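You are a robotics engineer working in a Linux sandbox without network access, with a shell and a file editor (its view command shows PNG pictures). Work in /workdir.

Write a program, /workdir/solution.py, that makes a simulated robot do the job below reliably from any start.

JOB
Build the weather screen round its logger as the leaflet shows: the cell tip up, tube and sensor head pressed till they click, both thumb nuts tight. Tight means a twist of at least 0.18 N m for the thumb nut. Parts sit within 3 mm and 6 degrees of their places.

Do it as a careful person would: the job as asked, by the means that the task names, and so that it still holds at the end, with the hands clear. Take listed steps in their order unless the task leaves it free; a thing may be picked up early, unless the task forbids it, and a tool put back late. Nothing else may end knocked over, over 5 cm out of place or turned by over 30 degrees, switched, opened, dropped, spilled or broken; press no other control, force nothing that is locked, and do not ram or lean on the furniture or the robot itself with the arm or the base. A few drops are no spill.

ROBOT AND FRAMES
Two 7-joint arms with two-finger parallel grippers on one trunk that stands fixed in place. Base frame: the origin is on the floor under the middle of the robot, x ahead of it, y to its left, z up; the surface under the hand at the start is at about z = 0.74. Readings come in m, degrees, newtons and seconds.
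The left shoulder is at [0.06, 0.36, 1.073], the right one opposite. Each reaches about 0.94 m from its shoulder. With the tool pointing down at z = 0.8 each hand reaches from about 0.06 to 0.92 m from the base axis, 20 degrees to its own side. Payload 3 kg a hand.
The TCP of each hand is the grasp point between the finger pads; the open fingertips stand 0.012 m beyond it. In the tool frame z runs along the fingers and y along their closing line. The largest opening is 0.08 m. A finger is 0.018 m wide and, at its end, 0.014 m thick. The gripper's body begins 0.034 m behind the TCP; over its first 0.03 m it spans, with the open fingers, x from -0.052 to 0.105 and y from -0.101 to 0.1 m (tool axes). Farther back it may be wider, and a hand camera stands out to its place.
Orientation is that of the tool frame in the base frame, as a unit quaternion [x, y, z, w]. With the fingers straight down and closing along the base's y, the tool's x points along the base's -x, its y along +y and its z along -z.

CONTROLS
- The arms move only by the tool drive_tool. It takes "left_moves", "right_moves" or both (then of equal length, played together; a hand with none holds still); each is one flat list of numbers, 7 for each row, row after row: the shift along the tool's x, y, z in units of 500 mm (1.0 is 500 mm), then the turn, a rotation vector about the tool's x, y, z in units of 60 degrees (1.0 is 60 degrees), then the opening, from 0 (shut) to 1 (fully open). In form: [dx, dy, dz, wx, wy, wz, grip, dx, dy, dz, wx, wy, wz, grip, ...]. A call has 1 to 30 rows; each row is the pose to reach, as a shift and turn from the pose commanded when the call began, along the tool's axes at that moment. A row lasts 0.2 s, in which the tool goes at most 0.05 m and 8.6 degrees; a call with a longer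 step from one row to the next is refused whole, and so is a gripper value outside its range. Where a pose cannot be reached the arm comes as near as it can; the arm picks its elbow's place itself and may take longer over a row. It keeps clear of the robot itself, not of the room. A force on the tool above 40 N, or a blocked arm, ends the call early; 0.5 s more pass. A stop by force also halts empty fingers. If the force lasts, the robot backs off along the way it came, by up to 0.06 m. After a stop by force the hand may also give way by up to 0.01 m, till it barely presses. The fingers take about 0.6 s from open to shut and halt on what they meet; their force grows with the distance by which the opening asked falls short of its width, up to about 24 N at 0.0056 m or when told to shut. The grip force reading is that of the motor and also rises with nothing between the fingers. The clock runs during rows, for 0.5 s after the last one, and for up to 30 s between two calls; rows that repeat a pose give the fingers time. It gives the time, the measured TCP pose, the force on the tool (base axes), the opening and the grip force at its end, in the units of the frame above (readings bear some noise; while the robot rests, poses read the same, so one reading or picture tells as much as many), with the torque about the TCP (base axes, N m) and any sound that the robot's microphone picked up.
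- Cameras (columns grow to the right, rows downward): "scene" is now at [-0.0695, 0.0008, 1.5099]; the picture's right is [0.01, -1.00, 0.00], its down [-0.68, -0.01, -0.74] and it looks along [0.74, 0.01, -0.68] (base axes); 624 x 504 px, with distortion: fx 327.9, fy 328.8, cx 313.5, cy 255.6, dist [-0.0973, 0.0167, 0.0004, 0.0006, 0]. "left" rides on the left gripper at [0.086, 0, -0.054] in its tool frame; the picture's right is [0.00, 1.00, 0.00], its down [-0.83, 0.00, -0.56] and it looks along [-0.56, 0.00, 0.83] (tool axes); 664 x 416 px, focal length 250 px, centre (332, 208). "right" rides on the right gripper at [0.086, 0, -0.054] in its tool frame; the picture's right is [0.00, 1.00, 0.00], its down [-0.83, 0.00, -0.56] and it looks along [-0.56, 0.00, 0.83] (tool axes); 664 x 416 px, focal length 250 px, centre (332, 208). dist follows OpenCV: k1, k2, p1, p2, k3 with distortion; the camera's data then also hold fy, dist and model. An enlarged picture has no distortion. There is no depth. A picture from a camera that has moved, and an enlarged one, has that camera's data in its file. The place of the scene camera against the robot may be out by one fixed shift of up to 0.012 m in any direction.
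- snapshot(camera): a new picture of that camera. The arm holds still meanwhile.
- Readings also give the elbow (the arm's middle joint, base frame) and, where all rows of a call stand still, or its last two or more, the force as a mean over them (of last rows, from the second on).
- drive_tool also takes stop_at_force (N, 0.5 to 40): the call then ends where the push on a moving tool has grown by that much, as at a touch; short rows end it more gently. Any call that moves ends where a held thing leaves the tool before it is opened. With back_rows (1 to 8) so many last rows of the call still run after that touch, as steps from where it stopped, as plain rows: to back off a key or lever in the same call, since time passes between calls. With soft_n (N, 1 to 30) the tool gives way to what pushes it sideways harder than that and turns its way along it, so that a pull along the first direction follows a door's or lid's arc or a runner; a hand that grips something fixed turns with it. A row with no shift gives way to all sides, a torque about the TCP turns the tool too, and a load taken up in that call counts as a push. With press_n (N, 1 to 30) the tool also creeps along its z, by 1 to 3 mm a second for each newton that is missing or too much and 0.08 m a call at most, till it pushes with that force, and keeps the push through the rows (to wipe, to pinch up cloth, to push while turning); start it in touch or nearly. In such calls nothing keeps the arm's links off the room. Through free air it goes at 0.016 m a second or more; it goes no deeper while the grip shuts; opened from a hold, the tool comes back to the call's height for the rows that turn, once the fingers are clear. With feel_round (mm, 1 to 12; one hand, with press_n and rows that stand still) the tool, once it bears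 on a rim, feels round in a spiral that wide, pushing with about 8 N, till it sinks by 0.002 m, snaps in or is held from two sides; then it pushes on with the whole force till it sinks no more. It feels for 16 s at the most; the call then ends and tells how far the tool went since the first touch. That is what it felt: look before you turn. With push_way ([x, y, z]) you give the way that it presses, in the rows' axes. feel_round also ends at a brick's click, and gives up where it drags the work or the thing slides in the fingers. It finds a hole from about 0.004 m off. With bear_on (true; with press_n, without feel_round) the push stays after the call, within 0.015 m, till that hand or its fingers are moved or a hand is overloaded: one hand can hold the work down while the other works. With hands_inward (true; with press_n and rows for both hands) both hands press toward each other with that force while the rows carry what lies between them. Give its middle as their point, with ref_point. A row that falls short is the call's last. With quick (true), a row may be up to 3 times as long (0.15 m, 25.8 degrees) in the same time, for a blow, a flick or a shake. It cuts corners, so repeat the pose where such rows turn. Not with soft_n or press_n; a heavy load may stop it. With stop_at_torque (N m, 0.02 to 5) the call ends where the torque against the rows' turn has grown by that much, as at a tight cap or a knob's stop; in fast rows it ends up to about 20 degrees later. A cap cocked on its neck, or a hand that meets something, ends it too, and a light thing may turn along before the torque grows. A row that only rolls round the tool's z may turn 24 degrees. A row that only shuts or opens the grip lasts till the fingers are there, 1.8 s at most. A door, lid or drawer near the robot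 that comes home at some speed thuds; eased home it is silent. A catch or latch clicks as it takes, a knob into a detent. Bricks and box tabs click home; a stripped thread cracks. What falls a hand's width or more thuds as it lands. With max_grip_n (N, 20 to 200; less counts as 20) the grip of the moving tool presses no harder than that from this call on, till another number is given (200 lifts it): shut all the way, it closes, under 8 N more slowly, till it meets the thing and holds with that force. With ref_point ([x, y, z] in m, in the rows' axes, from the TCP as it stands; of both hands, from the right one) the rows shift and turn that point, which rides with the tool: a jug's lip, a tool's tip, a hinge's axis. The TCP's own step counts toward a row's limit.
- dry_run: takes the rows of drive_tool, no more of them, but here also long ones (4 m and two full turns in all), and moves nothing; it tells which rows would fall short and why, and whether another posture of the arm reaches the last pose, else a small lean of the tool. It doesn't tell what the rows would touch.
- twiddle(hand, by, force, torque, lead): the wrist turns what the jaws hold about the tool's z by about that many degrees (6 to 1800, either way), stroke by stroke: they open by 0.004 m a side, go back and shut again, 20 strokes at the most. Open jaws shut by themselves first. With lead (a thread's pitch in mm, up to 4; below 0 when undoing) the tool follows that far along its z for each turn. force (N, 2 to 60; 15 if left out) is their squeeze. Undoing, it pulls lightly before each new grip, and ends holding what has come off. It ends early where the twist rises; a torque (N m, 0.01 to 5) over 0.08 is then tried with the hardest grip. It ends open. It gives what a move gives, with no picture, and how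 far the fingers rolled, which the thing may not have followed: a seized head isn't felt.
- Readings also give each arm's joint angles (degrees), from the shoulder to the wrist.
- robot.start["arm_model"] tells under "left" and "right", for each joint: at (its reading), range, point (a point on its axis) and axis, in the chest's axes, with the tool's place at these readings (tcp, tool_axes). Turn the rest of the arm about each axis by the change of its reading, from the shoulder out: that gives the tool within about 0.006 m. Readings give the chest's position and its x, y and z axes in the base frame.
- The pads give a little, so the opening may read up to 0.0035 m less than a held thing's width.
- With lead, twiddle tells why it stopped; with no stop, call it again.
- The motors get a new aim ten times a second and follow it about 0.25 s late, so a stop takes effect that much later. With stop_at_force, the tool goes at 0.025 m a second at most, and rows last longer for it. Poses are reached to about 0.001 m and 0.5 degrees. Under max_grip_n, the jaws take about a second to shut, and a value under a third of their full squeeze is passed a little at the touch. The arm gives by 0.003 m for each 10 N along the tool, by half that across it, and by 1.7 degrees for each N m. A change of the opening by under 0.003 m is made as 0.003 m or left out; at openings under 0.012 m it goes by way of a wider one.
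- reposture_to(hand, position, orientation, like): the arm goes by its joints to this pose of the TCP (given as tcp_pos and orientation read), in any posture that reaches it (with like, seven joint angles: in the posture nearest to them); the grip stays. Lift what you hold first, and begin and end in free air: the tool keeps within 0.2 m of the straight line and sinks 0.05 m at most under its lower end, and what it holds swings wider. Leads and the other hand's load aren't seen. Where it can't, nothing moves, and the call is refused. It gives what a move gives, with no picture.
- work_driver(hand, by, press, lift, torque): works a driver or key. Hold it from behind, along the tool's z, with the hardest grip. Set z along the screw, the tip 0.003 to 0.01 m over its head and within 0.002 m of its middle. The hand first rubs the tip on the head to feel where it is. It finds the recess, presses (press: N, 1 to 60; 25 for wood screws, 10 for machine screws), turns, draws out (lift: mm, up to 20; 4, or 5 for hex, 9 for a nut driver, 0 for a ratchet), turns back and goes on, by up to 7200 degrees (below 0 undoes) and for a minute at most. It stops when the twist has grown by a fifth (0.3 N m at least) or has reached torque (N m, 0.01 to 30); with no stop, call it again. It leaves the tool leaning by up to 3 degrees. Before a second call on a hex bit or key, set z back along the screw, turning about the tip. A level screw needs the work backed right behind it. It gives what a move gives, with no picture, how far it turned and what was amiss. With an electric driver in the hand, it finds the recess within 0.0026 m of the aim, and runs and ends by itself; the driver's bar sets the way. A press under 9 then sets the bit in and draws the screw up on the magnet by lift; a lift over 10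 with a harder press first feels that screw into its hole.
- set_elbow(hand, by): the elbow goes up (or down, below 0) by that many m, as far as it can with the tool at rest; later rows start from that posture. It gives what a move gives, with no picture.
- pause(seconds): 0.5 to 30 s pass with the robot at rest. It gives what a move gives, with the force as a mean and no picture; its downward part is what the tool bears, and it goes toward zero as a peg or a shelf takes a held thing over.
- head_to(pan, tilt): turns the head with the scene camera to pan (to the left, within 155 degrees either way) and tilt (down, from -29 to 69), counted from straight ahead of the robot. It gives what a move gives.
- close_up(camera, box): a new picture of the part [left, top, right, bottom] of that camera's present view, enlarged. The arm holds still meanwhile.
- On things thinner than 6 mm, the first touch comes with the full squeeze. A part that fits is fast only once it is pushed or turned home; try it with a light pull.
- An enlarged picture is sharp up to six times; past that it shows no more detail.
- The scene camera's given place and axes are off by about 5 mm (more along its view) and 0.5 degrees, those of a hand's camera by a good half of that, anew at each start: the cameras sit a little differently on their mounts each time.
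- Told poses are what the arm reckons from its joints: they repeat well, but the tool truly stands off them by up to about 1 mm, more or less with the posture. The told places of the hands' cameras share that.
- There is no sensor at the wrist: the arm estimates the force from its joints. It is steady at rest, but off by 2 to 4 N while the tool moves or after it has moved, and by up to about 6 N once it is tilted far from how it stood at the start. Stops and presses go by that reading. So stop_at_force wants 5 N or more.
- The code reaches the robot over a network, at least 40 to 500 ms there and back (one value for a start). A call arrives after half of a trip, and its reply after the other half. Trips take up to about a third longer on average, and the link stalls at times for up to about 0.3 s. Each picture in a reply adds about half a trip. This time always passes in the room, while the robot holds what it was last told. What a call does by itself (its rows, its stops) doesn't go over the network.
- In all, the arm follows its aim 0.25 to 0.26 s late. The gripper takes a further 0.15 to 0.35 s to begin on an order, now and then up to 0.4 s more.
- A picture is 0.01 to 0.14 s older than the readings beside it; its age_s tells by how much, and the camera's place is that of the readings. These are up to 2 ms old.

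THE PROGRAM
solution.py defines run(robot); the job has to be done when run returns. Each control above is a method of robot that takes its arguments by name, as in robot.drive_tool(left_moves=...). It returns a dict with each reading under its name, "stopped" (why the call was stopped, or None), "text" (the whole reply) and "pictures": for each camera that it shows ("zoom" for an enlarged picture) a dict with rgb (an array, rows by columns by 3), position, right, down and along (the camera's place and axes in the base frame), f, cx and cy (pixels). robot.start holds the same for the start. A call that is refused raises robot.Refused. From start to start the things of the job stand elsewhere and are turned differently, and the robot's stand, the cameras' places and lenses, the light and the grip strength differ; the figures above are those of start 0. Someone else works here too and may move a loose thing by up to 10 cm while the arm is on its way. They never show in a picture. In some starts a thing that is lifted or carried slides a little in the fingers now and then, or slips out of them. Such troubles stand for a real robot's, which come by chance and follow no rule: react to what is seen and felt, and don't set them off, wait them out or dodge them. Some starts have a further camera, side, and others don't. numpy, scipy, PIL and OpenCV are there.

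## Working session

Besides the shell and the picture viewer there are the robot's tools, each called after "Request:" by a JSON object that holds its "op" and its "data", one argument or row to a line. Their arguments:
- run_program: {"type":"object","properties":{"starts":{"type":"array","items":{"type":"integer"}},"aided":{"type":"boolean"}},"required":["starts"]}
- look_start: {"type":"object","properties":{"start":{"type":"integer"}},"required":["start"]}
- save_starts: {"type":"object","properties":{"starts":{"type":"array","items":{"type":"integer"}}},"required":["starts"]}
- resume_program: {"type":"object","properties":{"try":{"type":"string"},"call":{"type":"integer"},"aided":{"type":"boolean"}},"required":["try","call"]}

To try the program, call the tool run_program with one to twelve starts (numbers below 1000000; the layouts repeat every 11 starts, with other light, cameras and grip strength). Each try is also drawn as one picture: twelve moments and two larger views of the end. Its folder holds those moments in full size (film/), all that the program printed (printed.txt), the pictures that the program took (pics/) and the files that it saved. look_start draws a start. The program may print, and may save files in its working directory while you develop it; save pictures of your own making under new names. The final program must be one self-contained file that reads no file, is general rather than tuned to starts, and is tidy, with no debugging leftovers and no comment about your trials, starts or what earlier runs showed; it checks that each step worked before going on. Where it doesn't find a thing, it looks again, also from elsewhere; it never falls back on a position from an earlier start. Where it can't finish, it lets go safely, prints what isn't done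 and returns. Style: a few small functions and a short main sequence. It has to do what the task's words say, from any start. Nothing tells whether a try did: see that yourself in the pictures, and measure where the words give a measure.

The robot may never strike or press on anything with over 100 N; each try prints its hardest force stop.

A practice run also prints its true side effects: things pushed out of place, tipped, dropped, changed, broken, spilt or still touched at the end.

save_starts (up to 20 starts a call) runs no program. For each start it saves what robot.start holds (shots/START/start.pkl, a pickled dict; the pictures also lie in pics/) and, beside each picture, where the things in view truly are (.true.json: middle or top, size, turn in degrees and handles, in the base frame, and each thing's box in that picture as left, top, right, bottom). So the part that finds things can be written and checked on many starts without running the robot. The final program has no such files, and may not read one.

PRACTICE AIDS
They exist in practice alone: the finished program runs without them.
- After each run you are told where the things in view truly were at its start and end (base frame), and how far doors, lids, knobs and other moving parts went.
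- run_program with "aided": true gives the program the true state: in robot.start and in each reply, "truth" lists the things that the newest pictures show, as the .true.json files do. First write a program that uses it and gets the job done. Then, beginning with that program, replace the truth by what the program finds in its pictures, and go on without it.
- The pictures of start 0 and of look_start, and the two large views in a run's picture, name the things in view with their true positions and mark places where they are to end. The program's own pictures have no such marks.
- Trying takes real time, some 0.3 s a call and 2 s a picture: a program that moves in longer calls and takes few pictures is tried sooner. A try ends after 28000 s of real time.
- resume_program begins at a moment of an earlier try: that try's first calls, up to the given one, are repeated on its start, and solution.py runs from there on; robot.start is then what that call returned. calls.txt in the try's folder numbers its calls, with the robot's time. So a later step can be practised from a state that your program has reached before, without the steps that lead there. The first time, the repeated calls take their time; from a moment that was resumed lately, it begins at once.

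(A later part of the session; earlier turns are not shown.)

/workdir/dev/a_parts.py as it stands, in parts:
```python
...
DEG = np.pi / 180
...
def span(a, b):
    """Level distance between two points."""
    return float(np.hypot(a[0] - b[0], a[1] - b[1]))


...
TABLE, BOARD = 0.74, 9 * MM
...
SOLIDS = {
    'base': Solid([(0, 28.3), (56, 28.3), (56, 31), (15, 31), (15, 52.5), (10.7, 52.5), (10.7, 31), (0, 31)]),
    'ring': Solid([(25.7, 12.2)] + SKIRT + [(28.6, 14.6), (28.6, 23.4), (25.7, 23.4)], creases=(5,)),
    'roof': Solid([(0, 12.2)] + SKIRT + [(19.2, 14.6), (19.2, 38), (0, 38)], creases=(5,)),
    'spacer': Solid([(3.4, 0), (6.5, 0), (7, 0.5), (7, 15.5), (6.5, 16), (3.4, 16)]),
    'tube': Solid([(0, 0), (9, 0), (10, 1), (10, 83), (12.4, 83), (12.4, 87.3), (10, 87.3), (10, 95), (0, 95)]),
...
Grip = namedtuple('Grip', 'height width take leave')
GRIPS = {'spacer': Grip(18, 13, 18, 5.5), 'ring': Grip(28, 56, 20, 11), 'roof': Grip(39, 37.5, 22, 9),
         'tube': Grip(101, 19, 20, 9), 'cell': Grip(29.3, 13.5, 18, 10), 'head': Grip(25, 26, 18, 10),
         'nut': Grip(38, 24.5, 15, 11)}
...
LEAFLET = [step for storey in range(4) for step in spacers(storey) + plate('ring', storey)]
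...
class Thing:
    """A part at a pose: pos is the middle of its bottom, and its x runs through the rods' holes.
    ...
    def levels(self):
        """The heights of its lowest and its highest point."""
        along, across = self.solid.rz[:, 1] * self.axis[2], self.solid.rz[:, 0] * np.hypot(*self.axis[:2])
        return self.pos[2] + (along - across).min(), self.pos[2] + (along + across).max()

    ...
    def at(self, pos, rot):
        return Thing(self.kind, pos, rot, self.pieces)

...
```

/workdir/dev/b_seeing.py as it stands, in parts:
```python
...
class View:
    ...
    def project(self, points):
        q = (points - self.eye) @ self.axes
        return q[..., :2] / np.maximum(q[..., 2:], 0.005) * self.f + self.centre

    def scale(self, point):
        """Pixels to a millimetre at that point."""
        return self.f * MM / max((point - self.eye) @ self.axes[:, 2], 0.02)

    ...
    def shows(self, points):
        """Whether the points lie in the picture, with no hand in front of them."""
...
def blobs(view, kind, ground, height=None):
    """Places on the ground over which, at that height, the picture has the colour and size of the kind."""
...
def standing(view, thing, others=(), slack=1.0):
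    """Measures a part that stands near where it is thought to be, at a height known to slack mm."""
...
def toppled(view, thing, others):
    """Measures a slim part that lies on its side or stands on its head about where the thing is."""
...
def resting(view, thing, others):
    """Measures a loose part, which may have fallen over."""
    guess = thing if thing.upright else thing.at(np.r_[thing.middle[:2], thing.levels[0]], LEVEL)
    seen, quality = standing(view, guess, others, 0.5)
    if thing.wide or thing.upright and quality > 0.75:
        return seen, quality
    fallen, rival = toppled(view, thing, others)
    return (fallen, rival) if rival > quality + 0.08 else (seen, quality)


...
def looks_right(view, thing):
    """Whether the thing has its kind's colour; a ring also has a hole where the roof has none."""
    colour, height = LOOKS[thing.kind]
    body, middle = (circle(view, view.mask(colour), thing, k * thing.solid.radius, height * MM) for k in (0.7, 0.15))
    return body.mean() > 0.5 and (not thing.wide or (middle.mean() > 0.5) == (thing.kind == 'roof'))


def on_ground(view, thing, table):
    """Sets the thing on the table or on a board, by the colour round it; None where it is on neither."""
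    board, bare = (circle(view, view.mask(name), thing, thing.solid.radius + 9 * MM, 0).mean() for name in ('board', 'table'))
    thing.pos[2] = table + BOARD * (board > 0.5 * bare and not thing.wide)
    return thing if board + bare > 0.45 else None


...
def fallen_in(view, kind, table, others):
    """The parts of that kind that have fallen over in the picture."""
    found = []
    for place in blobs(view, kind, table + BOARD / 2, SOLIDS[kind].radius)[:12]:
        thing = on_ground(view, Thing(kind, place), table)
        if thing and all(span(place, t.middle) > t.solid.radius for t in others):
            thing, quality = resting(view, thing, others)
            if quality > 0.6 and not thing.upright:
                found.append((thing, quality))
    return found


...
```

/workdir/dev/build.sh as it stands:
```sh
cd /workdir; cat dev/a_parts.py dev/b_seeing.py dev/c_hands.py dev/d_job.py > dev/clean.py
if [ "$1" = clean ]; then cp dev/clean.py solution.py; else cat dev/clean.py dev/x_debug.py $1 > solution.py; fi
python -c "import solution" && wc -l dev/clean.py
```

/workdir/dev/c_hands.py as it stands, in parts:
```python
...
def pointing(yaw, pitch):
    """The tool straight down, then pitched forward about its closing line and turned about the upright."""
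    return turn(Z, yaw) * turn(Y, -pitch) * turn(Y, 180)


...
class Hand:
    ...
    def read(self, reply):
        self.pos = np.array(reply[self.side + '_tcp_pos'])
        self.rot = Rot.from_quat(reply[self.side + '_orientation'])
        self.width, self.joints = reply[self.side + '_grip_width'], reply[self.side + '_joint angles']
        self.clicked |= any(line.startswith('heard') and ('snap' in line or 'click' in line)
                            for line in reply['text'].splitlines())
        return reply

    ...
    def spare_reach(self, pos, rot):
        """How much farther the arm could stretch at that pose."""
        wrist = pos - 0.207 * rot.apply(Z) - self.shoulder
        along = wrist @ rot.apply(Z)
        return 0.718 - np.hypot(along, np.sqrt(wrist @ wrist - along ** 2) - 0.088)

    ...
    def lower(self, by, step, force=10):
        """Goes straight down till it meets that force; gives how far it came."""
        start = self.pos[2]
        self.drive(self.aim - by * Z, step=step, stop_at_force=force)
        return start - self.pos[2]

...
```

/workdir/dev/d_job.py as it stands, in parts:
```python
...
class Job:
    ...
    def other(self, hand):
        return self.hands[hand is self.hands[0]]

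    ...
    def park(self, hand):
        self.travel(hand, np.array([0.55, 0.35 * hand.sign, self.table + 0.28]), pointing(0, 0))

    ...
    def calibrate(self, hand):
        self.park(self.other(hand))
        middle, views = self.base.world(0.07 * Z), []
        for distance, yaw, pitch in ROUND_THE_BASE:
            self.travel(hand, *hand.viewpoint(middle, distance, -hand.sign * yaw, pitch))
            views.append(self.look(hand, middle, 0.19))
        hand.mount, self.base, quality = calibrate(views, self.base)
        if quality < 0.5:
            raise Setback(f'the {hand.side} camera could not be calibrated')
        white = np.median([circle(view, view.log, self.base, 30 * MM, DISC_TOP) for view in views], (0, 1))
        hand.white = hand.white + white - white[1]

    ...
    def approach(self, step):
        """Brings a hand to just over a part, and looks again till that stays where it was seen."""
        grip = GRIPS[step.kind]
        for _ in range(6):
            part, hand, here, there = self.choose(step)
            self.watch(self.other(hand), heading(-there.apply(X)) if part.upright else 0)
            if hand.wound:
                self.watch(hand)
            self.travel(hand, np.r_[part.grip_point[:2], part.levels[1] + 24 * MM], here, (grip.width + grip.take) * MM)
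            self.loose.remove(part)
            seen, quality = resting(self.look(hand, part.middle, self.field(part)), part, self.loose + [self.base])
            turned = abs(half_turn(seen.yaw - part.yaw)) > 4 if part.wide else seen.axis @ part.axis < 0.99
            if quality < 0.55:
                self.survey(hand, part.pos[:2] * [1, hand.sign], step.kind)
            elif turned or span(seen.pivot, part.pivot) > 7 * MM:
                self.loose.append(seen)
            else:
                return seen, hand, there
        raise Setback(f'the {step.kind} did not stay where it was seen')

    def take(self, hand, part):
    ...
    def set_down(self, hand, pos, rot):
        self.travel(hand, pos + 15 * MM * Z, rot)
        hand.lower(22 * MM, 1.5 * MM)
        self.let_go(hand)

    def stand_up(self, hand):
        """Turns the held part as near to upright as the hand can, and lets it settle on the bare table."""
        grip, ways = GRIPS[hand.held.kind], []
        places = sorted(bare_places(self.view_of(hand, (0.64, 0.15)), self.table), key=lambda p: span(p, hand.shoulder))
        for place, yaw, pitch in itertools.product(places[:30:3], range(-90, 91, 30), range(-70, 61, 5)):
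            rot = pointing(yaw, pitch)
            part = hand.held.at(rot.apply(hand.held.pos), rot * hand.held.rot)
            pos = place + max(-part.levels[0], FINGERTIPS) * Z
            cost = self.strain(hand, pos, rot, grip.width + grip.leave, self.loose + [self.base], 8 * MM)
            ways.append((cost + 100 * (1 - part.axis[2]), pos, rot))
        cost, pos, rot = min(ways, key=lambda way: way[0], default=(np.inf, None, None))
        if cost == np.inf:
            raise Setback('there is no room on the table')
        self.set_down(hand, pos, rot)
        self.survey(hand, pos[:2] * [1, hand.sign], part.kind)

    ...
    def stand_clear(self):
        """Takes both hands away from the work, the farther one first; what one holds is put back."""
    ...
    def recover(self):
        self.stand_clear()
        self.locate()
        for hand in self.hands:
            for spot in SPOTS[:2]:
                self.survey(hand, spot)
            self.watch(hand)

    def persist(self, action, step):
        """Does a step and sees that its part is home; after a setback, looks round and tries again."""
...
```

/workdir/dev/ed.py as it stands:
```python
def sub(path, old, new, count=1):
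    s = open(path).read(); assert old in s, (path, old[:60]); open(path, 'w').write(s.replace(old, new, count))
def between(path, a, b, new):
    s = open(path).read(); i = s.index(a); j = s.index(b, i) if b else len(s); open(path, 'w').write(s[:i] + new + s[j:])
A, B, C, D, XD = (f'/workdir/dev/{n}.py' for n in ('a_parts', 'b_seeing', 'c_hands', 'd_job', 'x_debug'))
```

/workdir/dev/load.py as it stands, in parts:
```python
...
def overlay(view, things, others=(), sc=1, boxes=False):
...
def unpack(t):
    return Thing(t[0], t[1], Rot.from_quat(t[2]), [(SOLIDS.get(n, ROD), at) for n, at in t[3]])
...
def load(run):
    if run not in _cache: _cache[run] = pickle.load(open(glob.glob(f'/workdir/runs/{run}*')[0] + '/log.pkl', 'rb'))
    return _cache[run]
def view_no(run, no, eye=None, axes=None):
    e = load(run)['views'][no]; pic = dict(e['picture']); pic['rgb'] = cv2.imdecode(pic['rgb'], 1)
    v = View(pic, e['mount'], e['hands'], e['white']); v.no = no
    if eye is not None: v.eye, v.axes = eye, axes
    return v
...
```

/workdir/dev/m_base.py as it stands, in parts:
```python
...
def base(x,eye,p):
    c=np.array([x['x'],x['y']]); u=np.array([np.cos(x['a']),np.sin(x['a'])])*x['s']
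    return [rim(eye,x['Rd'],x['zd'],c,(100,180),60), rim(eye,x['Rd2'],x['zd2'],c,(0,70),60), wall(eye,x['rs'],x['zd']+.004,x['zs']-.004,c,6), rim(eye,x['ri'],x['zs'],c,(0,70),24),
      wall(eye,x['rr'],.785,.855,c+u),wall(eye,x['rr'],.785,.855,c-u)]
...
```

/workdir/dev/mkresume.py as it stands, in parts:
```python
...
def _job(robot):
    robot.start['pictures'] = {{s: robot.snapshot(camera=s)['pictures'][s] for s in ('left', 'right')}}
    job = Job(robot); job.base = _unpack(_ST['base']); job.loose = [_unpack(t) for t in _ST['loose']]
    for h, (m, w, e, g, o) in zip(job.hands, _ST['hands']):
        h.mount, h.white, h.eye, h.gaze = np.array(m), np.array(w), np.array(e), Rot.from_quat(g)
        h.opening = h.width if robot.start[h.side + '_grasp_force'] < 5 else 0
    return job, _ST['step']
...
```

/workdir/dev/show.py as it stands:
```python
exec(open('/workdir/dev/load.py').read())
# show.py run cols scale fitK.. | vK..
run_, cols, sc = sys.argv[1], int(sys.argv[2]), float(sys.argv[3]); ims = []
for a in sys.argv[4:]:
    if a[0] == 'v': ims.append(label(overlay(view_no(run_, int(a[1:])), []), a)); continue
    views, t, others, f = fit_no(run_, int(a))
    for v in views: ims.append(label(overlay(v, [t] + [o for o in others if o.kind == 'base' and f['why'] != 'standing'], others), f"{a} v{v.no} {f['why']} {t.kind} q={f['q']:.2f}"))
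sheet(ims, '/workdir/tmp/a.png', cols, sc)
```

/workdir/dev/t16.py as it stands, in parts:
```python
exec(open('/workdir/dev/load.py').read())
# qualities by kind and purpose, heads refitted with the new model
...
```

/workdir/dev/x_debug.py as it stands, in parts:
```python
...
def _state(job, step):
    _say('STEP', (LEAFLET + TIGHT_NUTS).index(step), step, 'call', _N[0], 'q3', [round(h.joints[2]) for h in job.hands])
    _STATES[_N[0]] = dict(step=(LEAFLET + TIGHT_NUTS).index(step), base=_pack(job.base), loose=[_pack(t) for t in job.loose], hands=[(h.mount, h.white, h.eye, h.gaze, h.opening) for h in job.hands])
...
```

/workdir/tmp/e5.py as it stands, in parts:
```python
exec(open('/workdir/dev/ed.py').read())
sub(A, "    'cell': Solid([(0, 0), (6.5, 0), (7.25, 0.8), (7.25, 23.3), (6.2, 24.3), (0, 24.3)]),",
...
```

View /workdir/tmp/a.png

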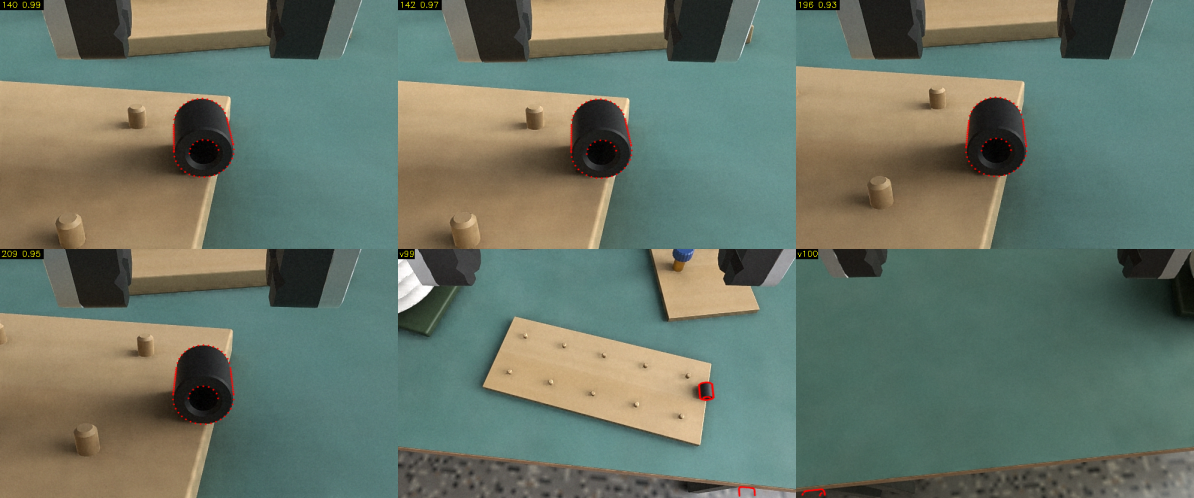

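```bash
cd /workdir && cat > tmp/e6.py <<'E'
exec(open('/workdir/dev/ed.py').read())
sub(B, "if quality > 0.6 and not thing.upright:", "if quality > 0.7 and not thing.upright and looks_right(view, thing):")
E
python tmp/e6.py; grep -E "STEP (0|15|12) " runs/024_start50/log.txt | cut -c1-120; grep "survey" runs/024_start50/log.txt | sed -n 2p | cut -c1-600
cat > dev/r2.py <<'E'
def _run(robot):
    job, k = _job(robot)
    for i, xy, yaw in [(12, (0.66, -0.47), -40), (13, (0.60, -0.40), 0), (14, (0.62, -0.22), 50), (15, (0.6, -0.06), 20), (18, (0.60, 0.10), 70)]:
        step = LEAFLET[i]
        part, hand, there = job.approach(step)
        job.take(hand, part)
        xy = {12: (0.66, 0.30), 13: (0.60, -0.46), 14: (0.58, -0.05), 15: (0.72, -0.30), 18: (0.64, 0.14)}[i]
        if i in (12, 18):
            rot = pointing(20, 75 if i == 12 else 50)
        else:
            rot = pointing(yaw, -42)
        p = hand.held.at(rot.apply(hand.held.pos), rot * hand.held.rot)
        job.set_down(hand, np.r_[xy, job.table + max(-p.levels[0], 0.017, 0.105 * rot.apply(X)[2] * -1 - 0.035 * -rot.apply(Z)[2] + 0.004)], rot)
    job.stand_clear()
    _state(job, LEAFLET[12])
E
python dev/mkresume.py 024_start50 282 dev/r2.py
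```

```text
  69.5 STEP 0 Step(kind='spacer', x=-43, mouth=136.5, leave=96.5, home=31.0) call 41 q3 [-60, -42]
 450.2 STEP 12 Step(kind='tube', x=0, mouth=52.5, leave=30.7, home=30.7) call 282 q3 [14, -28]
 562.5 STEP 15 Step(kind='spacer', x=-43, mouth=136.5, leave=112.2, home=104.2) call 355 q3 [-20, -29]
  35.1 survey right (0.87, 0.3) spacer(608,-127,749) spacer(660,-175,749) spacer(666,-326,749) spacer(658,-125,749) spacer(610,-177,749) spacer(662,-226,749) spacer(611,-228,749) spacer(614,-278,749) spacer(664,-276,749) spacer(616,-328,749) cell(831,-388,749) nut(880,-363,749) roof(810,-201,740) nut(930,-338,749) head(871,-434,750) tube(959,-394,750)
1098 dev/clean.py
state of call 282 step 12
```

Request:
{"op": "resume_program", "data": {
  "try": "024_start50",
  "call": 282
}}

```text
start 50: the program ran to its end; ended at 470 s after 13 calls; force stops 0; side effects: none; picture: runs/025_start50/film.png
truly, at the start (base frame, m): screen base middle [0.788, -0.02, 0.808], turned -79.0 degrees; louvre ring middle [0.667, 0.161, 0.752], turned -81.0 degrees; louvre ring middle [0.666, 0.337, 0.752], turned -98.0 degrees; louvre ring middle [0.845, 0.17, 0.752], turned -70.0 degrees; louvre ring middle [0.826, 0.366, 0.752], turned -83.0 degrees; screen roof middle [0.808, -0.203, 0.759], turned -77.0 degrees; spacer middle [0.607, -0.129, 0.757], turned -88.0 degrees; spacer middle [0.609, -0.179, 0.757], turned -88.0 degrees; spacer middle [0.611, -0.229, 0.757], turned -88.0 degrees; spacer middle [0.613, -0.279, 0.757], turned -88.0 degrees; spacer middle [0.615, -0.329, 0.757], turned -88.0 degrees; spacer middle [0.657, -0.127, 0.757], turned -88.0 degrees; spacer middle [0.659, -0.177, 0.757], turned -88.0 degrees; spacer middle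 [0.661, -0.227, 0.757], turned -88.0 degrees; spacer middle [0.663, -0.277, 0.757], turned -88.0 degrees; spacer middle [0.665, -0.327, 0.757], turned -88.0 degrees
truly, at the end (base frame, m): screen base middle [0.788, -0.02, 0.808], turned -79.0 degrees; louvre ring middle [0.789, -0.02, 0.805], turned -79.0 degrees; louvre ring middle [0.788, -0.02, 0.823], turned -78.0 degrees; louvre ring middle [0.789, -0.019, 0.787], turned -79.0 degrees; louvre ring middle [0.789, -0.02, 0.842], turned -79.0 degrees; screen roof middle [0.808, -0.203, 0.759], turned -77.0 degrees; spacer middle [0.615, -0.328, 0.757], turned -88.0 degrees; logger cell middle [0.83, -0.388, 0.761], turned -63.0 degrees; logger tube middle [0.952, -0.393, 0.796], turned -60.0 degrees; sensor head middle [0.87, -0.435, 0.76], turned -63.0 degrees; thumb nut middle [0.879, -0.363, 0.767], turned -63.0 degrees; thumb nut middle [0.928, -0.338, 0.767], turned -63.0 degrees; logger board middle [0.892, -0.39, 0.753], turned -63.0 degrees; spacer board middle [0.636, -0.226, 0.747], turned -88.0 degrees
Traceback (most recent call last):
  File "solution.py", line 1179, in run
    _run(_Counting(robot))
    ~~~~^^^^^^^^^^^^^^^^^^
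  File "solution.py", line 1202, in _run
    job.take(hand, part)
    ~~~~~~~~^^^^^^^^^^^^
  File "solution.py", line 863, in take
    raise Setback(f'the fingers did not close on the {part.kind}')
<run_path>.Setback: the fingers did not close on the tube

cpu 3 ['SETBACK the fingers did not close on the tube call 295']
```

```bash
cd /workdir && cat runs/025_start50/log.txt | cut -c1-200 | head; awk '/STEP 12/{c++} c==1' runs/024_start50/log.txt | grep -v "base \[" | cut -c1-160 | head -12; python dev/show.py 025_start50 2 0.7 0 0
```

```text
 450.4  plan tube [ 959.1 -394.3  750.2] tilt [-0.2 -0.4] yaw -0.0 ('right', '(-0,40)', '(-0,40)')
 459.9   fit0 v[0] standing q=0.65 tube [ 953.8 -392.4  749.9] tilt [-1.7 -0.1] yaw 0.0
 459.9   fit1 v[0] lying q=0.46 tube [ 962.7 -393.3  843.9] tilt [0.4 0.2] yaw -0.3 [ 0.  0. -1.]
 459.9  plan tube [ 953.8 -392.4  749.9] tilt [-1.7 -0.1] yaw 0.0 ('right', '(-0,40)', '(-0,40)')
 463.0   fit2 v[1] standing q=0.69 tube [ 952.1 -392.3  750. ] tilt [ 0.6 -0.3] yaw 0.0
 463.0   fit3 v[1] lying q=0.49 tube [ 965.4 -393.9  843.8] tilt [-0.1  0.4] yaw -0.2 [-0.  0. -1.]
 467.5   lower 14.4 -> 14.7
 470.2 SETBACK the fingers did not close on the tube call 295
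 470.2 Traceback (most recent call last):
  File "solution.py", line 1179, in run
 450.2 STEP 12 Step(kind='tube', x=0, mouth=52.5, leave=30.7, home=30.7) call 282 q3 [14, -28]
 450.2  plan tube [ 959.1 -394.3  750.2] tilt [-0.2 -0.4] yaw -0.0 ('right', '(-0,40)', '(-0,40)')
 459.3   fit144 v[63] standing q=0.60 tube [ 951.4 -392.2  749.9] tilt [ 0.8 -0.2] yaw -0.0
 462.8   lower 15.2 -> 15.4
 471.9   fit145 v[64] sight q=0.74 tube [789.6 -20.7 889.9] tilt [-0.3  0.5] yaw 0.3
 471.9   fit146 v[64] sight q=0.70 tube [789.6 -20.7 889.8] tilt [0.1 0.5] yaw 0.3
 471.9   fit151 v[64] align q=0.74 tube [790.3 -21.7 889.5] tilt [-0.3  0.5] yaw 0.3
 471.9   fit152 v[65] align q=0.52 tube [790.  -22.3 889.8] tilt [-0.3  0.5] yaw 0.3
 477.0   lower 8.7 -> 8.8
 479.2   lower 16.7 -> 15.0
 482.5    #300 right [788.5 -19.  873.2] w 18.6 F [-2.4, -4.8, 27.7] ['heard: snap']
 482.5   press 28 {} [ 0.2 -0.1 -1.3]
```

View /workdir/tmp/a.png

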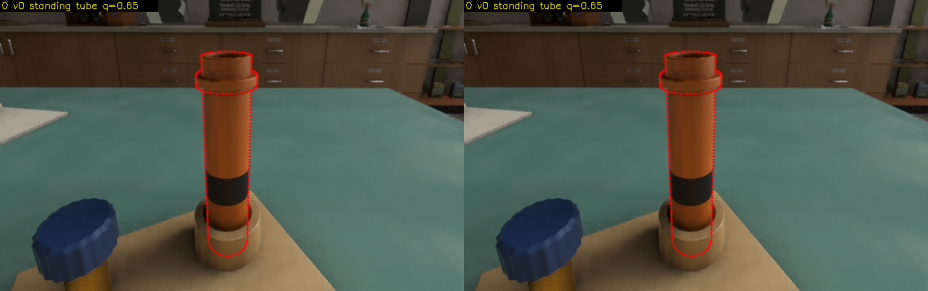

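```bash
cd /workdir && cat > tmp/e7.py <<'E'
exec(open('/workdir/dev/ed.py').read())
sub(A, "Grip(101, 19", "Grip(102.3, 19")
sub(B, "if rival > quality + 0.08 else", "if rival > max(quality + 0.08, 0.6) else")
sub(D, "if quality < 0.55:", "if quality < 0.5:")
E
python tmp/e7.py; python dev/mkresume.py 024_start50 282 dev/r2.py
```

```text
1098 dev/clean.py
state of call 282 step 12
```

Request:
{"op": "resume_program", "data": {
  "try": "024_start50",
  "call": 282
}}

```text
start 50: the program ran to its end; ended at 479 s after 18 calls; force stops 0; side effects: screen logger is still touched; picture: runs/026_start50/film.png
truly, at the start (base frame, m): screen base middle [0.788, -0.02, 0.808], turned -79.0 degrees; louvre ring middle [0.667, 0.161, 0.752], turned -81.0 degrees; louvre ring middle [0.666, 0.337, 0.752], turned -98.0 degrees; louvre ring middle [0.845, 0.17, 0.752], turned -70.0 degrees; louvre ring middle [0.826, 0.366, 0.752], turned -83.0 degrees; screen roof middle [0.808, -0.203, 0.759], turned -77.0 degrees; spacer middle [0.607, -0.129, 0.757], turned -88.0 degrees; spacer middle [0.609, -0.179, 0.757], turned -88.0 degrees; spacer middle [0.611, -0.229, 0.757], turned -88.0 degrees; spacer middle [0.613, -0.279, 0.757], turned -88.0 degrees; spacer middle [0.615, -0.329, 0.757], turned -88.0 degrees; spacer middle [0.657, -0.127, 0.757], turned -88.0 degrees; spacer middle [0.659, -0.177, 0.757], turned -88.0 degrees; spacer middle [0.661, -0.227, 0.757], turned -88.0 degrees; spacer middle [0.663, -0.277, 0.757], turned -88.0 degrees; spacer middle [0.665, -0.327, 0.757], turned -88.0 degrees
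truly, at the end (base frame, m): screen base middle [0.788, -0.02, 0.808], turned -79.0 degrees; louvre ring middle [0.789, -0.02, 0.805], turned -79.0 degrees; louvre ring middle [0.788, -0.02, 0.823], turned -78.0 degrees; louvre ring middle [0.789, -0.019, 0.787], turned -79.0 degrees; louvre ring middle [0.789, -0.02, 0.842], turned -79.0 degrees; screen roof middle [0.808, -0.203, 0.759], turned -77.0 degrees; logger cell middle [0.83, -0.388, 0.761], turned -63.0 degrees; logger tube middle [0.764, 0.121, 0.95], turned -51.0 degrees; sensor head middle [0.87, -0.435, 0.76], turned -63.0 degrees; thumb nut middle [0.879, -0.363, 0.767], turned -63.0 degrees; thumb nut middle [0.928, -0.338, 0.767], turned -63.0 degrees; leaflet middle [1.085, 0.038, 0.873], turned -100.0 degrees; spacer board middle [0.636, -0.226, 0.747], turned -88.0 degrees
^^^^^^^^^^^^^^^^^^^^^^^^^^^^^^^^^^^^^^^^^^^^^^^^^^^^^^^^^^^^^^^^^
  File "solution.py", line 653, in travel
    self.move(pos + max(height - pos[2], 0) * Z, rot, within=6 * MM)
    ~~~~~~~~~^^^^^^^^^^^^^^^^^^^^^^^^^^^^^^^^^^^^^^^^^^^^^^^^^^^^^^^
  File "solution.py", line 1113, in g
    r = f(*a, **k)
  File "solution.py", line 644, in move
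    raise Setback(f'the {self.side} hand did not get where it was sent ({stopped})')
<run_path>.Setback: the right hand did not get where it was sent (None)

cpu 3 ['SETBACK the right hand did not get where it was sent (None) call 300']
```

```bash
cd /workdir && cat > dev/r2.py <<'E'
def _run(robot):
    job, k = _job(robot)
    for i, xy, yaw, pitch in [(12, (0.72, -0.48), -20, 70), (13, (0.60, -0.45), 10, -42), (14, (0.60, -0.03), -60, -42), (15, (0.635, -0.20), -30, -42), (18, (0.66, 0.08), 30, 45)]:
        step = LEAFLET[i]
        part, hand, there = job.approach(step)
        job.take(hand, part); job.park(job.other(hand))
        rot = pointing(yaw, pitch)
        p = hand.held.at(rot.apply(hand.held.pos), rot * hand.held.rot)
        job.set_down(hand, np.r_[xy, job.table + 0.009 * (i == 15) + max(-p.levels[0], 0.017, 0.105 * rot.apply(X)[2] * -1 - 0.035 * -rot.apply(Z)[2] + 0.004)], rot)
    job.stand_clear()
    _state(job, LEAFLET[12])
E
python dev/mkresume.py 024_start50 282 dev/r2.py
```

```text
1098 dev/clean.py
state of call 282 step 12
```

Request:
{"op": "resume_program", "data": {
  "try": "024_start50",
  "call": 282
}}

```text
start 50: the program ran to its end; ended at 480 s after 18 calls; force stops 0; side effects: screen logger is still touched; picture: runs/027_start50/film.png
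truly, at the start (base frame, m): screen base middle [0.788, -0.02, 0.808], turned -79.0 degrees; louvre ring middle [0.667, 0.161, 0.752], turned -81.0 degrees; louvre ring middle [0.666, 0.337, 0.752], turned -98.0 degrees; louvre ring middle [0.845, 0.17, 0.752], turned -70.0 degrees; louvre ring middle [0.826, 0.366, 0.752], turned -83.0 degrees; screen roof middle [0.808, -0.203, 0.759], turned -77.0 degrees; spacer middle [0.607, -0.129, 0.757], turned -88.0 degrees; spacer middle [0.609, -0.179, 0.757], turned -88.0 degrees; spacer middle [0.611, -0.229, 0.757], turned -88.0 degrees; spacer middle [0.613, -0.279, 0.757], turned -88.0 degrees; spacer middle [0.615, -0.329, 0.757], turned -88.0 degrees; spacer middle [0.657, -0.127, 0.757], turned -88.0 degrees; spacer middle [0.659, -0.177, 0.757], turned -88.0 degrees; spacer middle [0.661, -0.227, 0.757], turned -88.0 degrees; spacer middle [0.663, -0.277, 0.757], turned -88.0 degrees; spacer middle [0.665, -0.327, 0.757], turned -88.0 degrees
truly, at the end (base frame, m): screen base middle [0.788, -0.02, 0.808], turned -79.0 degrees; louvre ring middle [0.789, -0.02, 0.805], turned -79.0 degrees; louvre ring middle [0.788, -0.02, 0.823], turned -78.0 degrees; louvre ring middle [0.789, -0.019, 0.787], turned -79.0 degrees; louvre ring middle [0.789, -0.02, 0.842], turned -79.0 degrees; screen roof middle [0.808, -0.203, 0.759], turned -77.0 degrees; spacer middle [0.615, -0.328, 0.757], turned -88.0 degrees; logger cell middle [0.83, -0.388, 0.761], turned -63.0 degrees; logger tube middle [0.743, -0.487, 0.827], turned -85.0 degrees; sensor head middle [0.87, -0.435, 0.76], turned -63.0 degrees; thumb nut middle [0.879, -0.363, 0.767], turned -63.0 degrees; thumb nut middle [0.928, -0.338, 0.767], turned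 -63.0 degrees; logger board middle [0.892, -0.39, 0.753], turned -63.0 degrees; spacer board middle [0.636, -0.226, 0.747], turned -88.0 degrees
ravel(pos, rot, self.table + self.base.top + hanging + 20 * MM, opening)
    ~~~~~~~~~~~^^^^^^^^^^^^^^^^^^^^^^^^^^^^^^^^^^^^^^^^^^^^^^^^^^^^^^^^^^^^^^^^^^^
  File "solution.py", line 654, in travel
    self.move(pos, rot)
    ~~~~~~~~~^^^^^^^^^^
  File "solution.py", line 1113, in g
    r = f(*a, **k)
  File "solution.py", line 644, in move
    raise Setback(f'the {self.side} hand did not get where it was sent ({stopped})')
<run_path>.Setback: the right hand did not get where it was sent (None)

cpu 1 ['SETBACK the right hand did not get where it was sent (None) call 300']
```

```bash
cd /workdir && cat > dev/r3.py <<'E'
def _run(robot):
    job, k = _job(robot)
    job.stand_clear(); hand = job.hands[0]; shown = set()
    for xy in (0.62, -0.45), (0.62, -0.05), (0.78, -0.25):
        print(xy)
        for pitch in (-45, -30, 25, 50, 65):
            row = []
            for yaw in range(-120, 121, 40):
                pos, rot = np.r_[xy, job.table + 0.02 + 0.05 * (pitch > 30)], pointing(yaw, pitch)
                rows = []
                for p in (np.r_[xy, 0.93], pos):
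                    rows += [*hand.rot.inv().apply(p - hand.pos) / 0.5, *(hand.rot.inv() * rot).as_rotvec() / DEG / 60, 1]
                r = robot.dry_run(right_moves=rows); text = r['text']
                key = ''.join(c for c in text if c.isalpha())[:60]
                if key not in shown and len(shown) < 4: shown.add(key); print('  >>', list(r)[:6], text[:420])
                row.append(('x' if 'short' in text and 'no row' not in text.lower() else '.') + ('r' if hand.spare_reach(pos, rot) < 0.002 else ' '))
            print('  ', pitch, ' '.join(row))
E
python dev/mkresume.py 024_start50 282 dev/r3.py
```

```text
1098 dev/clean.py
state of call 282 step 12
```

Request:
{"op": "resume_program", "data": {
  "try": "024_start50",
  "call": 282
}}

```text
start 50: the program ran to its end; ended at 482 s after 110 calls; force stops 0; side effects: none; picture: runs/028_start50/film.png
truly, at the start (base frame, m): screen base middle [0.788, -0.02, 0.808], turned -79.0 degrees; louvre ring middle [0.667, 0.161, 0.752], turned -81.0 degrees; louvre ring middle [0.666, 0.337, 0.752], turned -98.0 degrees; louvre ring middle [0.845, 0.17, 0.752], turned -70.0 degrees; louvre ring middle [0.826, 0.366, 0.752], turned -83.0 degrees; screen roof middle [0.808, -0.203, 0.759], turned -77.0 degrees; spacer middle [0.607, -0.129, 0.757], turned -88.0 degrees; spacer middle [0.609, -0.179, 0.757], turned -88.0 degrees; spacer middle [0.611, -0.229, 0.757], turned -88.0 degrees; spacer middle [0.613, -0.279, 0.757], turned -88.0 degrees; spacer middle [0.615, -0.329, 0.757], turned -88.0 degrees; spacer middle [0.657, -0.127, 0.757], turned -88.0 degrees; spacer middle [0.659, -0.177, 0.757], turned -88.0 degrees; spacer middle [0.661, -0.227, 0.757], turned -88.0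 degrees; spacer middle [0.663, -0.277, 0.757], turned -88.0 degrees; spacer middle [0.665, -0.327, 0.757], turned -88.0 degrees
truly, at the end (base frame, m): screen base middle [0.788, -0.02, 0.808], turned -79.0 degrees; louvre ring middle [0.789, -0.02, 0.805], turned -79.0 degrees; louvre ring middle [0.788, -0.02, 0.823], turned -78.0 degrees; louvre ring middle [0.789, -0.019, 0.787], turned -79.0 degrees; louvre ring middle [0.789, -0.02, 0.842], turned -79.0 degrees; screen roof middle [0.808, -0.203, 0.759], turned -77.0 degrees; spacer middle [0.615, -0.328, 0.757], turned -88.0 degrees; spacer middle [0.665, -0.326, 0.757], turned -88.0 degrees; logger cell middle [0.83, -0.388, 0.761], turned -63.0 degrees; logger tube middle [0.952, -0.393, 0.796], turned -63.0 degrees; sensor head middle [0.87, -0.435, 0.76], turned -63.0 degrees; thumb nut middle [0.879, -0.363, 0.767], turned -63.0 degrees; thumb nut middle [0.928, -0.338, 0.767], turned -63.0 degrees; spacer board middle [0.636, -0.226, 0.747], turned -88.0 degrees; logger board middle [0.892, -0.39, 0.753], turned -63.0 degrees
(0.62, -0.45)
  >> ['stopped', 'text', 'every row is in reach', 'pictures'] every row is in reach
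   -45 .  .  .  .  .  .  . 
   -30 .  .  .  .  .  .  . 
   25 .  .  .  .  .  .  . 
   50 .  .  .  .  .  .  . 
  >> ['stopped', 'text', 'right hand would fall short', 'pictures'] right hand would fall short: row 2 (row 2: joint 5 at its end (1 is at the shoulder); short by 0.011 m and 1.0 degrees; no clear posture reaches the last pose from here; it does with the tool turned by [-4.0, 11.0, -10.0] degrees about the base axes)
   65 .  .  .  x  .  .  . 
(0.62, -0.05)
  >> ['stopped', 'text', 'right hand would fall short', 'pictures'] right hand would fall short: row 1, 2 (row 1: the arm is stretched; short by 0.003 m and 1.0 degrees; no clear posture reaches the last pose from here; it does with the tool turned by [25.0, -6.0, -15.0] degrees about the base axes)
   -45 .  .  .  .  xr .  . 
   -30 .  .  .  .  .  .  . 
   25 x  .  .  .  .  .  . 
   50 xr .  .  .  .  .  . 
   65 xr .  .  .  .  .  . 
(0.78, -0.25)
   -45 .  .  xr xr xr .r . 
   -30 .  .  xr xr xr .  . 
   25 .  .  .  .  .  .  . 
   50 xr .  .  .  .  .  xr
   65 xr .  .  .  .  .  xr
cpu 0 []
```

```bash
cd /workdir && sed -i 's/range(-70, 61, 5)/range(-70, 56, 5)/' dev/d_job.py && sed -i 's/(12, (0.72, -0.48), -20, 70)/(12, (0.72, -0.46), -70, -35)/' dev/r2.py && python dev/mkresume.py 024_start50 282 dev/r2.py
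```

```text
1098 dev/clean.py
state of call 282 step 12
```

Request:
{"op": "resume_program", "data": {
  "try": "024_start50",
  "call": 282
}}

```text
start 50: the program ran to its end; ended at 618 s after 86 calls; force stops 0; side effects: none; picture: runs/029_start50/film.png
truly, at the start (base frame, m): screen base middle [0.788, -0.02, 0.808], turned -79.0 degrees; louvre ring middle [0.667, 0.161, 0.752], turned -81.0 degrees; louvre ring middle [0.666, 0.337, 0.752], turned -98.0 degrees; louvre ring middle [0.845, 0.17, 0.752], turned -70.0 degrees; louvre ring middle [0.826, 0.366, 0.752], turned -83.0 degrees; screen roof middle [0.808, -0.203, 0.759], turned -77.0 degrees; spacer middle [0.607, -0.129, 0.757], turned -88.0 degrees; spacer middle [0.609, -0.179, 0.757], turned -88.0 degrees; spacer middle [0.611, -0.229, 0.757], turned -88.0 degrees; spacer middle [0.613, -0.279, 0.757], turned -88.0 degrees; spacer middle [0.615, -0.329, 0.757], turned -88.0 degrees; spacer middle [0.657, -0.127, 0.757], turned -88.0 degrees; spacer middle [0.659, -0.177, 0.757], turned -88.0 degrees; spacer middle [0.661, -0.227, 0.757], turned -88.0 degrees; spacer middle [0.663, -0.277, 0.757], turned -88.0 degrees; spacer middle [0.665, -0.327, 0.757], turned -88.0 degrees
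truly, at the end (base frame, m): screen base middle [0.788, -0.02, 0.808], turned -79.0 degrees; louvre ring middle [0.789, -0.02, 0.805], turned -79.0 degrees; louvre ring middle [0.788, -0.02, 0.823], turned -78.0 degrees; louvre ring middle [0.789, -0.019, 0.787], turned -79.0 degrees; louvre ring middle [0.789, -0.02, 0.842], turned -79.0 degrees; screen roof middle [0.808, -0.203, 0.759], turned -77.0 degrees; spacer middle [0.615, -0.328, 0.757], turned -88.0 degrees; spacer middle [0.63, -0.198, 0.755], turned -120.0 degrees; logger cell middle [0.588, -0.454, 0.747], turned -80.0 degrees; logger tube middle [0.698, -0.409, 0.752], turned -156.0 degrees; sensor head middle [0.6, -0.024, 0.754], turned -144.0 degrees; thumb nut middle [0.879, -0.363, 0.767], turned -63.0 degrees; thumb nut middle [0.669, 0.083, 0.758], turned -24.0 degrees; spacer board middle [0.636, -0.226, 0.747], turned -88.0 degrees; logger board middle [0.892, -0.39, 0.753], turned -63.0 degrees
cpu 3 []
```

```bash
cd /workdir && tail -2 runs/029_start50/calls.txt; grep STEP runs/029_start50/log.txt | cut -c1-140; cat > dev/r3.py <<'E'
def _run(robot):
    job, k = _job(robot)
    part, hand, there = job.approach(LEAFLET[18]); job.take(hand, part); job.park(job.other(hand))
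    job.set_down(hand, np.r_[0.73, -0.33, job.table + 0.025], pointing(70, -42))
    job.recover()
    for step in LEAFLET[12:]:
        job.persist(job.fit, step)
    job.stand_clear()
E
python dev/mkresume.py 029_start50 368 dev/r3.py
```

```text
367 616.6 s drive_tool
368 617.9 s drive_tool
 617.9 STEP 12 Step(kind='tube', x=0, mouth=52.5, leave=30.7, home=30.7) call 368 q3 [-24, -25]
1098 dev/clean.py
state of call 368 step 12
```

Request:
{"op": "resume_program", "data": {
  "try": "029_start50",
  "call": 368
}}

```text
start 50: the program ran to its end; ended at 1275 s after 297 calls; force stops 0; side effects: none; picture: runs/030_start50/film.png
truly, at the start (base frame, m): screen base middle [0.788, -0.02, 0.808], turned -79.0 degrees; louvre ring middle [0.667, 0.161, 0.752], turned -81.0 degrees; louvre ring middle [0.666, 0.337, 0.752], turned -98.0 degrees; louvre ring middle [0.845, 0.17, 0.752], turned -70.0 degrees; louvre ring middle [0.826, 0.366, 0.752], turned -83.0 degrees; screen roof middle [0.808, -0.203, 0.759], turned -77.0 degrees; spacer middle [0.607, -0.129, 0.757], turned -88.0 degrees; spacer middle [0.609, -0.179, 0.757], turned -88.0 degrees; spacer middle [0.611, -0.229, 0.757], turned -88.0 degrees; spacer middle [0.613, -0.279, 0.757], turned -88.0 degrees; spacer middle [0.615, -0.329, 0.757], turned -88.0 degrees; spacer middle [0.657, -0.127, 0.757], turned -88.0 degrees; spacer middle [0.659, -0.177, 0.757], turned -88.0 degrees; spacer middle [0.661, -0.227, 0.757], turned -88.0 degrees; spacer middle [0.663, -0.277, 0.757], turned -88.0 degrees; spacer middle [0.665, -0.327, 0.757], turned -88.0 degrees
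truly, at the end (base frame, m): screen base middle [0.788, -0.02, 0.808], turned -79.0 degrees; louvre ring middle [0.789, -0.02, 0.805], turned -79.0 degrees; louvre ring middle [0.788, -0.02, 0.823], turned -79.0 degrees; louvre ring middle [0.789, -0.019, 0.787], turned -79.0 degrees; louvre ring middle [0.789, -0.02, 0.842], turned -79.0 degrees; screen roof middle [0.808, -0.203, 0.759], turned -77.0 degrees; spacer middle [0.615, -0.328, 0.757], turned -88.0 degrees; spacer middle [0.63, -0.198, 0.755], turned -120.0 degrees; logger cell middle [0.588, -0.454, 0.747], turned -80.0 degrees; logger tube middle [0.788, -0.02, 0.818], turned -37.0 degrees; sensor head middle [0.6, -0.024, 0.754], turned -144.0 degrees; thumb nut middle [0.724, -0.342, 0.752], turned -19.0 degrees; thumb nut middle [0.721, 0.104, 0.758], turned -156.0 degrees; spacer board middle [0.636, -0.226, 0.747], turned -88.0 degrees; logger board middle [0.892, -0.39, 0.753], turned -63.0 degrees
993, in fit
    hand, rot = self.fetch(step)
                ~~~~~~~~~~^^^^^^
  File "solution.py", line 891, in fetch
    part, hand, there = self.approach(step)
                        ~~~~~~~~~~~~~^^^^^^
  File "solution.py", line 838, in approach
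    part, hand, here, there = self.choose(step)
                              ~~~~~~~~~~~^^^^^^
  File "solution.py", line 829, in choose
    raise Setback(f'no {step.kind} was found within reach')
<run_path>.Setback: no cell was found within reach

cpu 165 ['SETBACK no cell was found within reach call 485', 'SETBACK no cell was found within reach call 545', 'SETBACK no cell was found within reach call 605', 'SETBACK no cell was found within reach call 665']
```

```bash
cd /workdir && grep -v "base \[" runs/030_start50/log.txt | grep -E "STEP|plan|lying|set_down|survey|lower|standing" | cut -c1-230 | head -32
```

```text
 617.9  plan nut [ 880.4 -362.8  748.6] tilt [0. 0.] yaw 0.0 ('right', '(-0,15)', '(-0,15)')
 625.7   fit0 v[0] standing q=0.75 nut [ 880.3 -362.3  749.8] tilt [0. 0.] yaw 0.0
 625.7   fit1 v[0] lying q=0.27 nut [ 898.8 -372.4  760.5] tilt [-20.5  53.5] yaw 111.1 [-0.4  0.9  0. ]
 630.3   lower 18.0 -> 18.1
 635.7   set_down [ 730.  -330.   765.5] (70,-42) axis [28.5 79.2 54. ]
 646.9   lower 22.0 -> 17.7
 664.5 survey v3 right (0.66, 0.3) roof(810,-201,740) spacer(616,-327,749)
 669.4 survey v4 right (0.87, 0.3) spacer(616,-327,749) roof(809,-201,740)
 676.5 survey v5 left (0.66, 0.3) spacer(616,-327,749) roof(809,-201,740)
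 680.6 survey v6 left (0.87, 0.3) spacer(616,-327,749) roof(809,-201,740)
 685.0 STEP 12 Step(kind='tube', x=0, mouth=52.5, leave=30.7, home=30.7) call 401 q3 [-22, -18]
 687.5   fit6 v[7] standing q=0.12 tube [ 675.9 -376.9  740.5] tilt [-0.2 -0.4] yaw -0.0
 687.5   fit7 v[7] lying q=0.94 tube [ 680.9 -365.4  751.9] tilt [ 22.1 -52.9] yaw -67.4 [ 0.4 -0.9  0. ]
 687.5   fit8 v[7] standing q=0.12 tube [ 716.1 -447.6  740.5] tilt [-0.2  0. ] yaw 0.0
 687.5   fit9 v[7] lying q=0.94 tube [ 680.9 -365.4  751.9] tilt [ 22.1 -52.9] yaw -67.4 [ 0.4 -0.9  0. ]
 687.5   fit10 v[7] standing q=0.25 tube [ 721.  -347.9  740.5] tilt [-0.9  0.3] yaw 0.0
 687.5   fit11 v[7] lying q=0.73 tube [ 711.7 -441.4  754.2] tilt [-21.7  53. ] yaw -67.7 [-0.4  0.9 -0. ]
 687.5   fit12 v[7] standing q=0.15 tube [ 696.7 -422.6  740.5] tilt [-2.2  0.7] yaw 0.0
 687.5   fit13 v[7] lying q=0.94 tube [ 680.9 -365.4  751.9] tilt [ 22.1 -52.9] yaw -67.3 [ 0.4 -0.9  0. ]
 687.5 survey v7 right (0.66, 0.3) roof(809,-201,740) tube_(681,-365,752) spacer(616,-327,749)
 687.5  plan tube [ 680.9 -365.4  751.9] tilt [ 22.1 -52.9] yaw -67.4 ('right', '(-67,-42)', False)
 699.4   fit14 v[8] standing q=0.26 tube [ 703.  -422.1  739.7] tilt [-0.1  2.1] yaw 0.0
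 699.4   fit15 v[8] lying q=0.78 tube [ 681.3 -365.7  749.7] tilt [ 21.3 -53.2] yaw -68.2 [ 0.4 -0.9  0. ]
 704.6   lower 29.3 -> 27.9
 713.2   set_down [660.  -20.  812.9] (-0,45) axis [  2.5  -1.2 100. ]
 722.1   lower 22.0 -> 14.8
 729.5   fit16 v[10] standing q=0.26 tube [712.5   6.7 740.5] tilt [ 1.1 -1.1] yaw 0.0
 729.5   fit17 v[10] lying q=0.66 tube [662.7 -20.7 835.6] tilt [0.  0.4] yaw 0.0 [ 0.  0. -1.]
 729.5   fit18 v[10] standing q=0.37 tube [674.  -13.4 740.5] tilt [-1.2 -0.6] yaw -0.0
 729.5   fit19 v[10] lying q=0.68 tube [662.7 -20.7 835.5] tilt [-0.   0.4] yaw 0.0 [-0.  0. -1.]
 729.5 survey v10 right [0.7 0. ] roof(809,-201,740) spacer(616,-327,749) tube(662,-20,741) spacer(602,-27,740)
 729.5  plan tube [662.4 -20.3 740.9] tilt [-0.3 -0.5] yaw -0.0 ('right', '(-0,15)', '(-0,15)')
```

```bash
cd /workdir && cat > dev/t17.py <<'E'
exec(open('/workdir/dev/load.py').read())
run_ = '030_start50'; log = load(run_); base = unpack(log['states'][401]['base']); table = base.pos[2]
truth = dict(cell=(.588, -.454, .747), head=(.6, -.024, .754), nut=(.724, -.342, .752), spacer=(.63, -.198, .755))
ims = []
for kind, p in truth.items():
    p = np.array(p); n = 0
    for no in [3, 10] + list(range(16, 32)):
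        v = view_no(run_, no)
        if not v.shows(p[None])[0] or v.scale(p) > 3 or n > 1: continue
        n += 1
        bs = blobs(v, kind, table + BOARD / 2, SOLIDS[kind].radius); near = [i for i, b in enumerate(bs) if span(b, p) < 0.025]
        t = Thing(kind, [*p[:2], table]); g = on_ground(v, t, table)
        f, q = toppled(v, t, [base]); s, qs = standing(v, t, [base], .5)
        print(kind, no, 'blobs', len(bs), near, 'ground', g is not None, 'q %.2f up %.2f' % (q, qs), f.middle * 1000, f.axis * 100, looks_right(v, f))
        u = v.project(p).astype(int); im = cv2.rotate(overlay(v, [f], sc=4), cv2.ROTATE_180); r = 130
        pal = np.array([[60,60,60],[130,130,130],[200,0,160],[255,60,0],[0,120,255],[255,255,255],[120,180,220],[120,140,40]], np.uint8)
        tm = cv2.resize(pal[v.tints], None, fx=4, fy=4, interpolation=0)
        crop = lambda a: np.pad(a, ((r, r), (r, r), (0, 0)))[u[1] * 4:u[1] * 4 + 2 * r, u[0] * 4:u[0] * 4 + 2 * r][::-1, ::-1]
        ims.append(np.vstack([crop(im), crop(tm)]))
cv2.imwrite('/workdir/tmp/a.png', cv2.resize(np.hstack(ims), None, fx=.65, fy=.65, interpolation=cv2.INTER_AREA))
E
python dev/t17.py
```

```text
cell 3 blobs 1 [0] ground True q 0.61 up 0.20 [ 589.5 -453.2  747.3] [98.9 14.7 -0.6] False
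cell 17 blobs 1 [0] ground True q 0.63 up 0.30 [ 589.5 -453.3  747.3] [99.  14.4 -0.6] False
head 10 blobs 12 [1] ground True q 0.90 up 0.45 [600.9 -22.4 754. ] [ 58.5 -81.1  -0.1] True
head 22 blobs 18 [1] ground True q 0.85 up 0.43 [600.  -24.2 754.1] [ 58.6 -81.   -0.2] True
nut 3 blobs 1 [0] ground True q 0.81 up 0.31 [ 725.1 -341.   752.3] [29.3 95.6  1.9] True
nut 17 blobs 1 [0] ground True q 0.75 up 0.32 [ 724.9 -341.1  752.5] [30.  95.4  1.6] True
spacer 3 blobs 17 [1] ground True q 0.89 up 0.38 [ 630.9 -196.3  756. ] [ 86.1 -50.9   0.4] True
spacer 10 blobs 19 [1] ground True q 0.93 up 0.35 [ 630.7 -197.3  755.4] [ 85.5 -51.8   0.5] True
```

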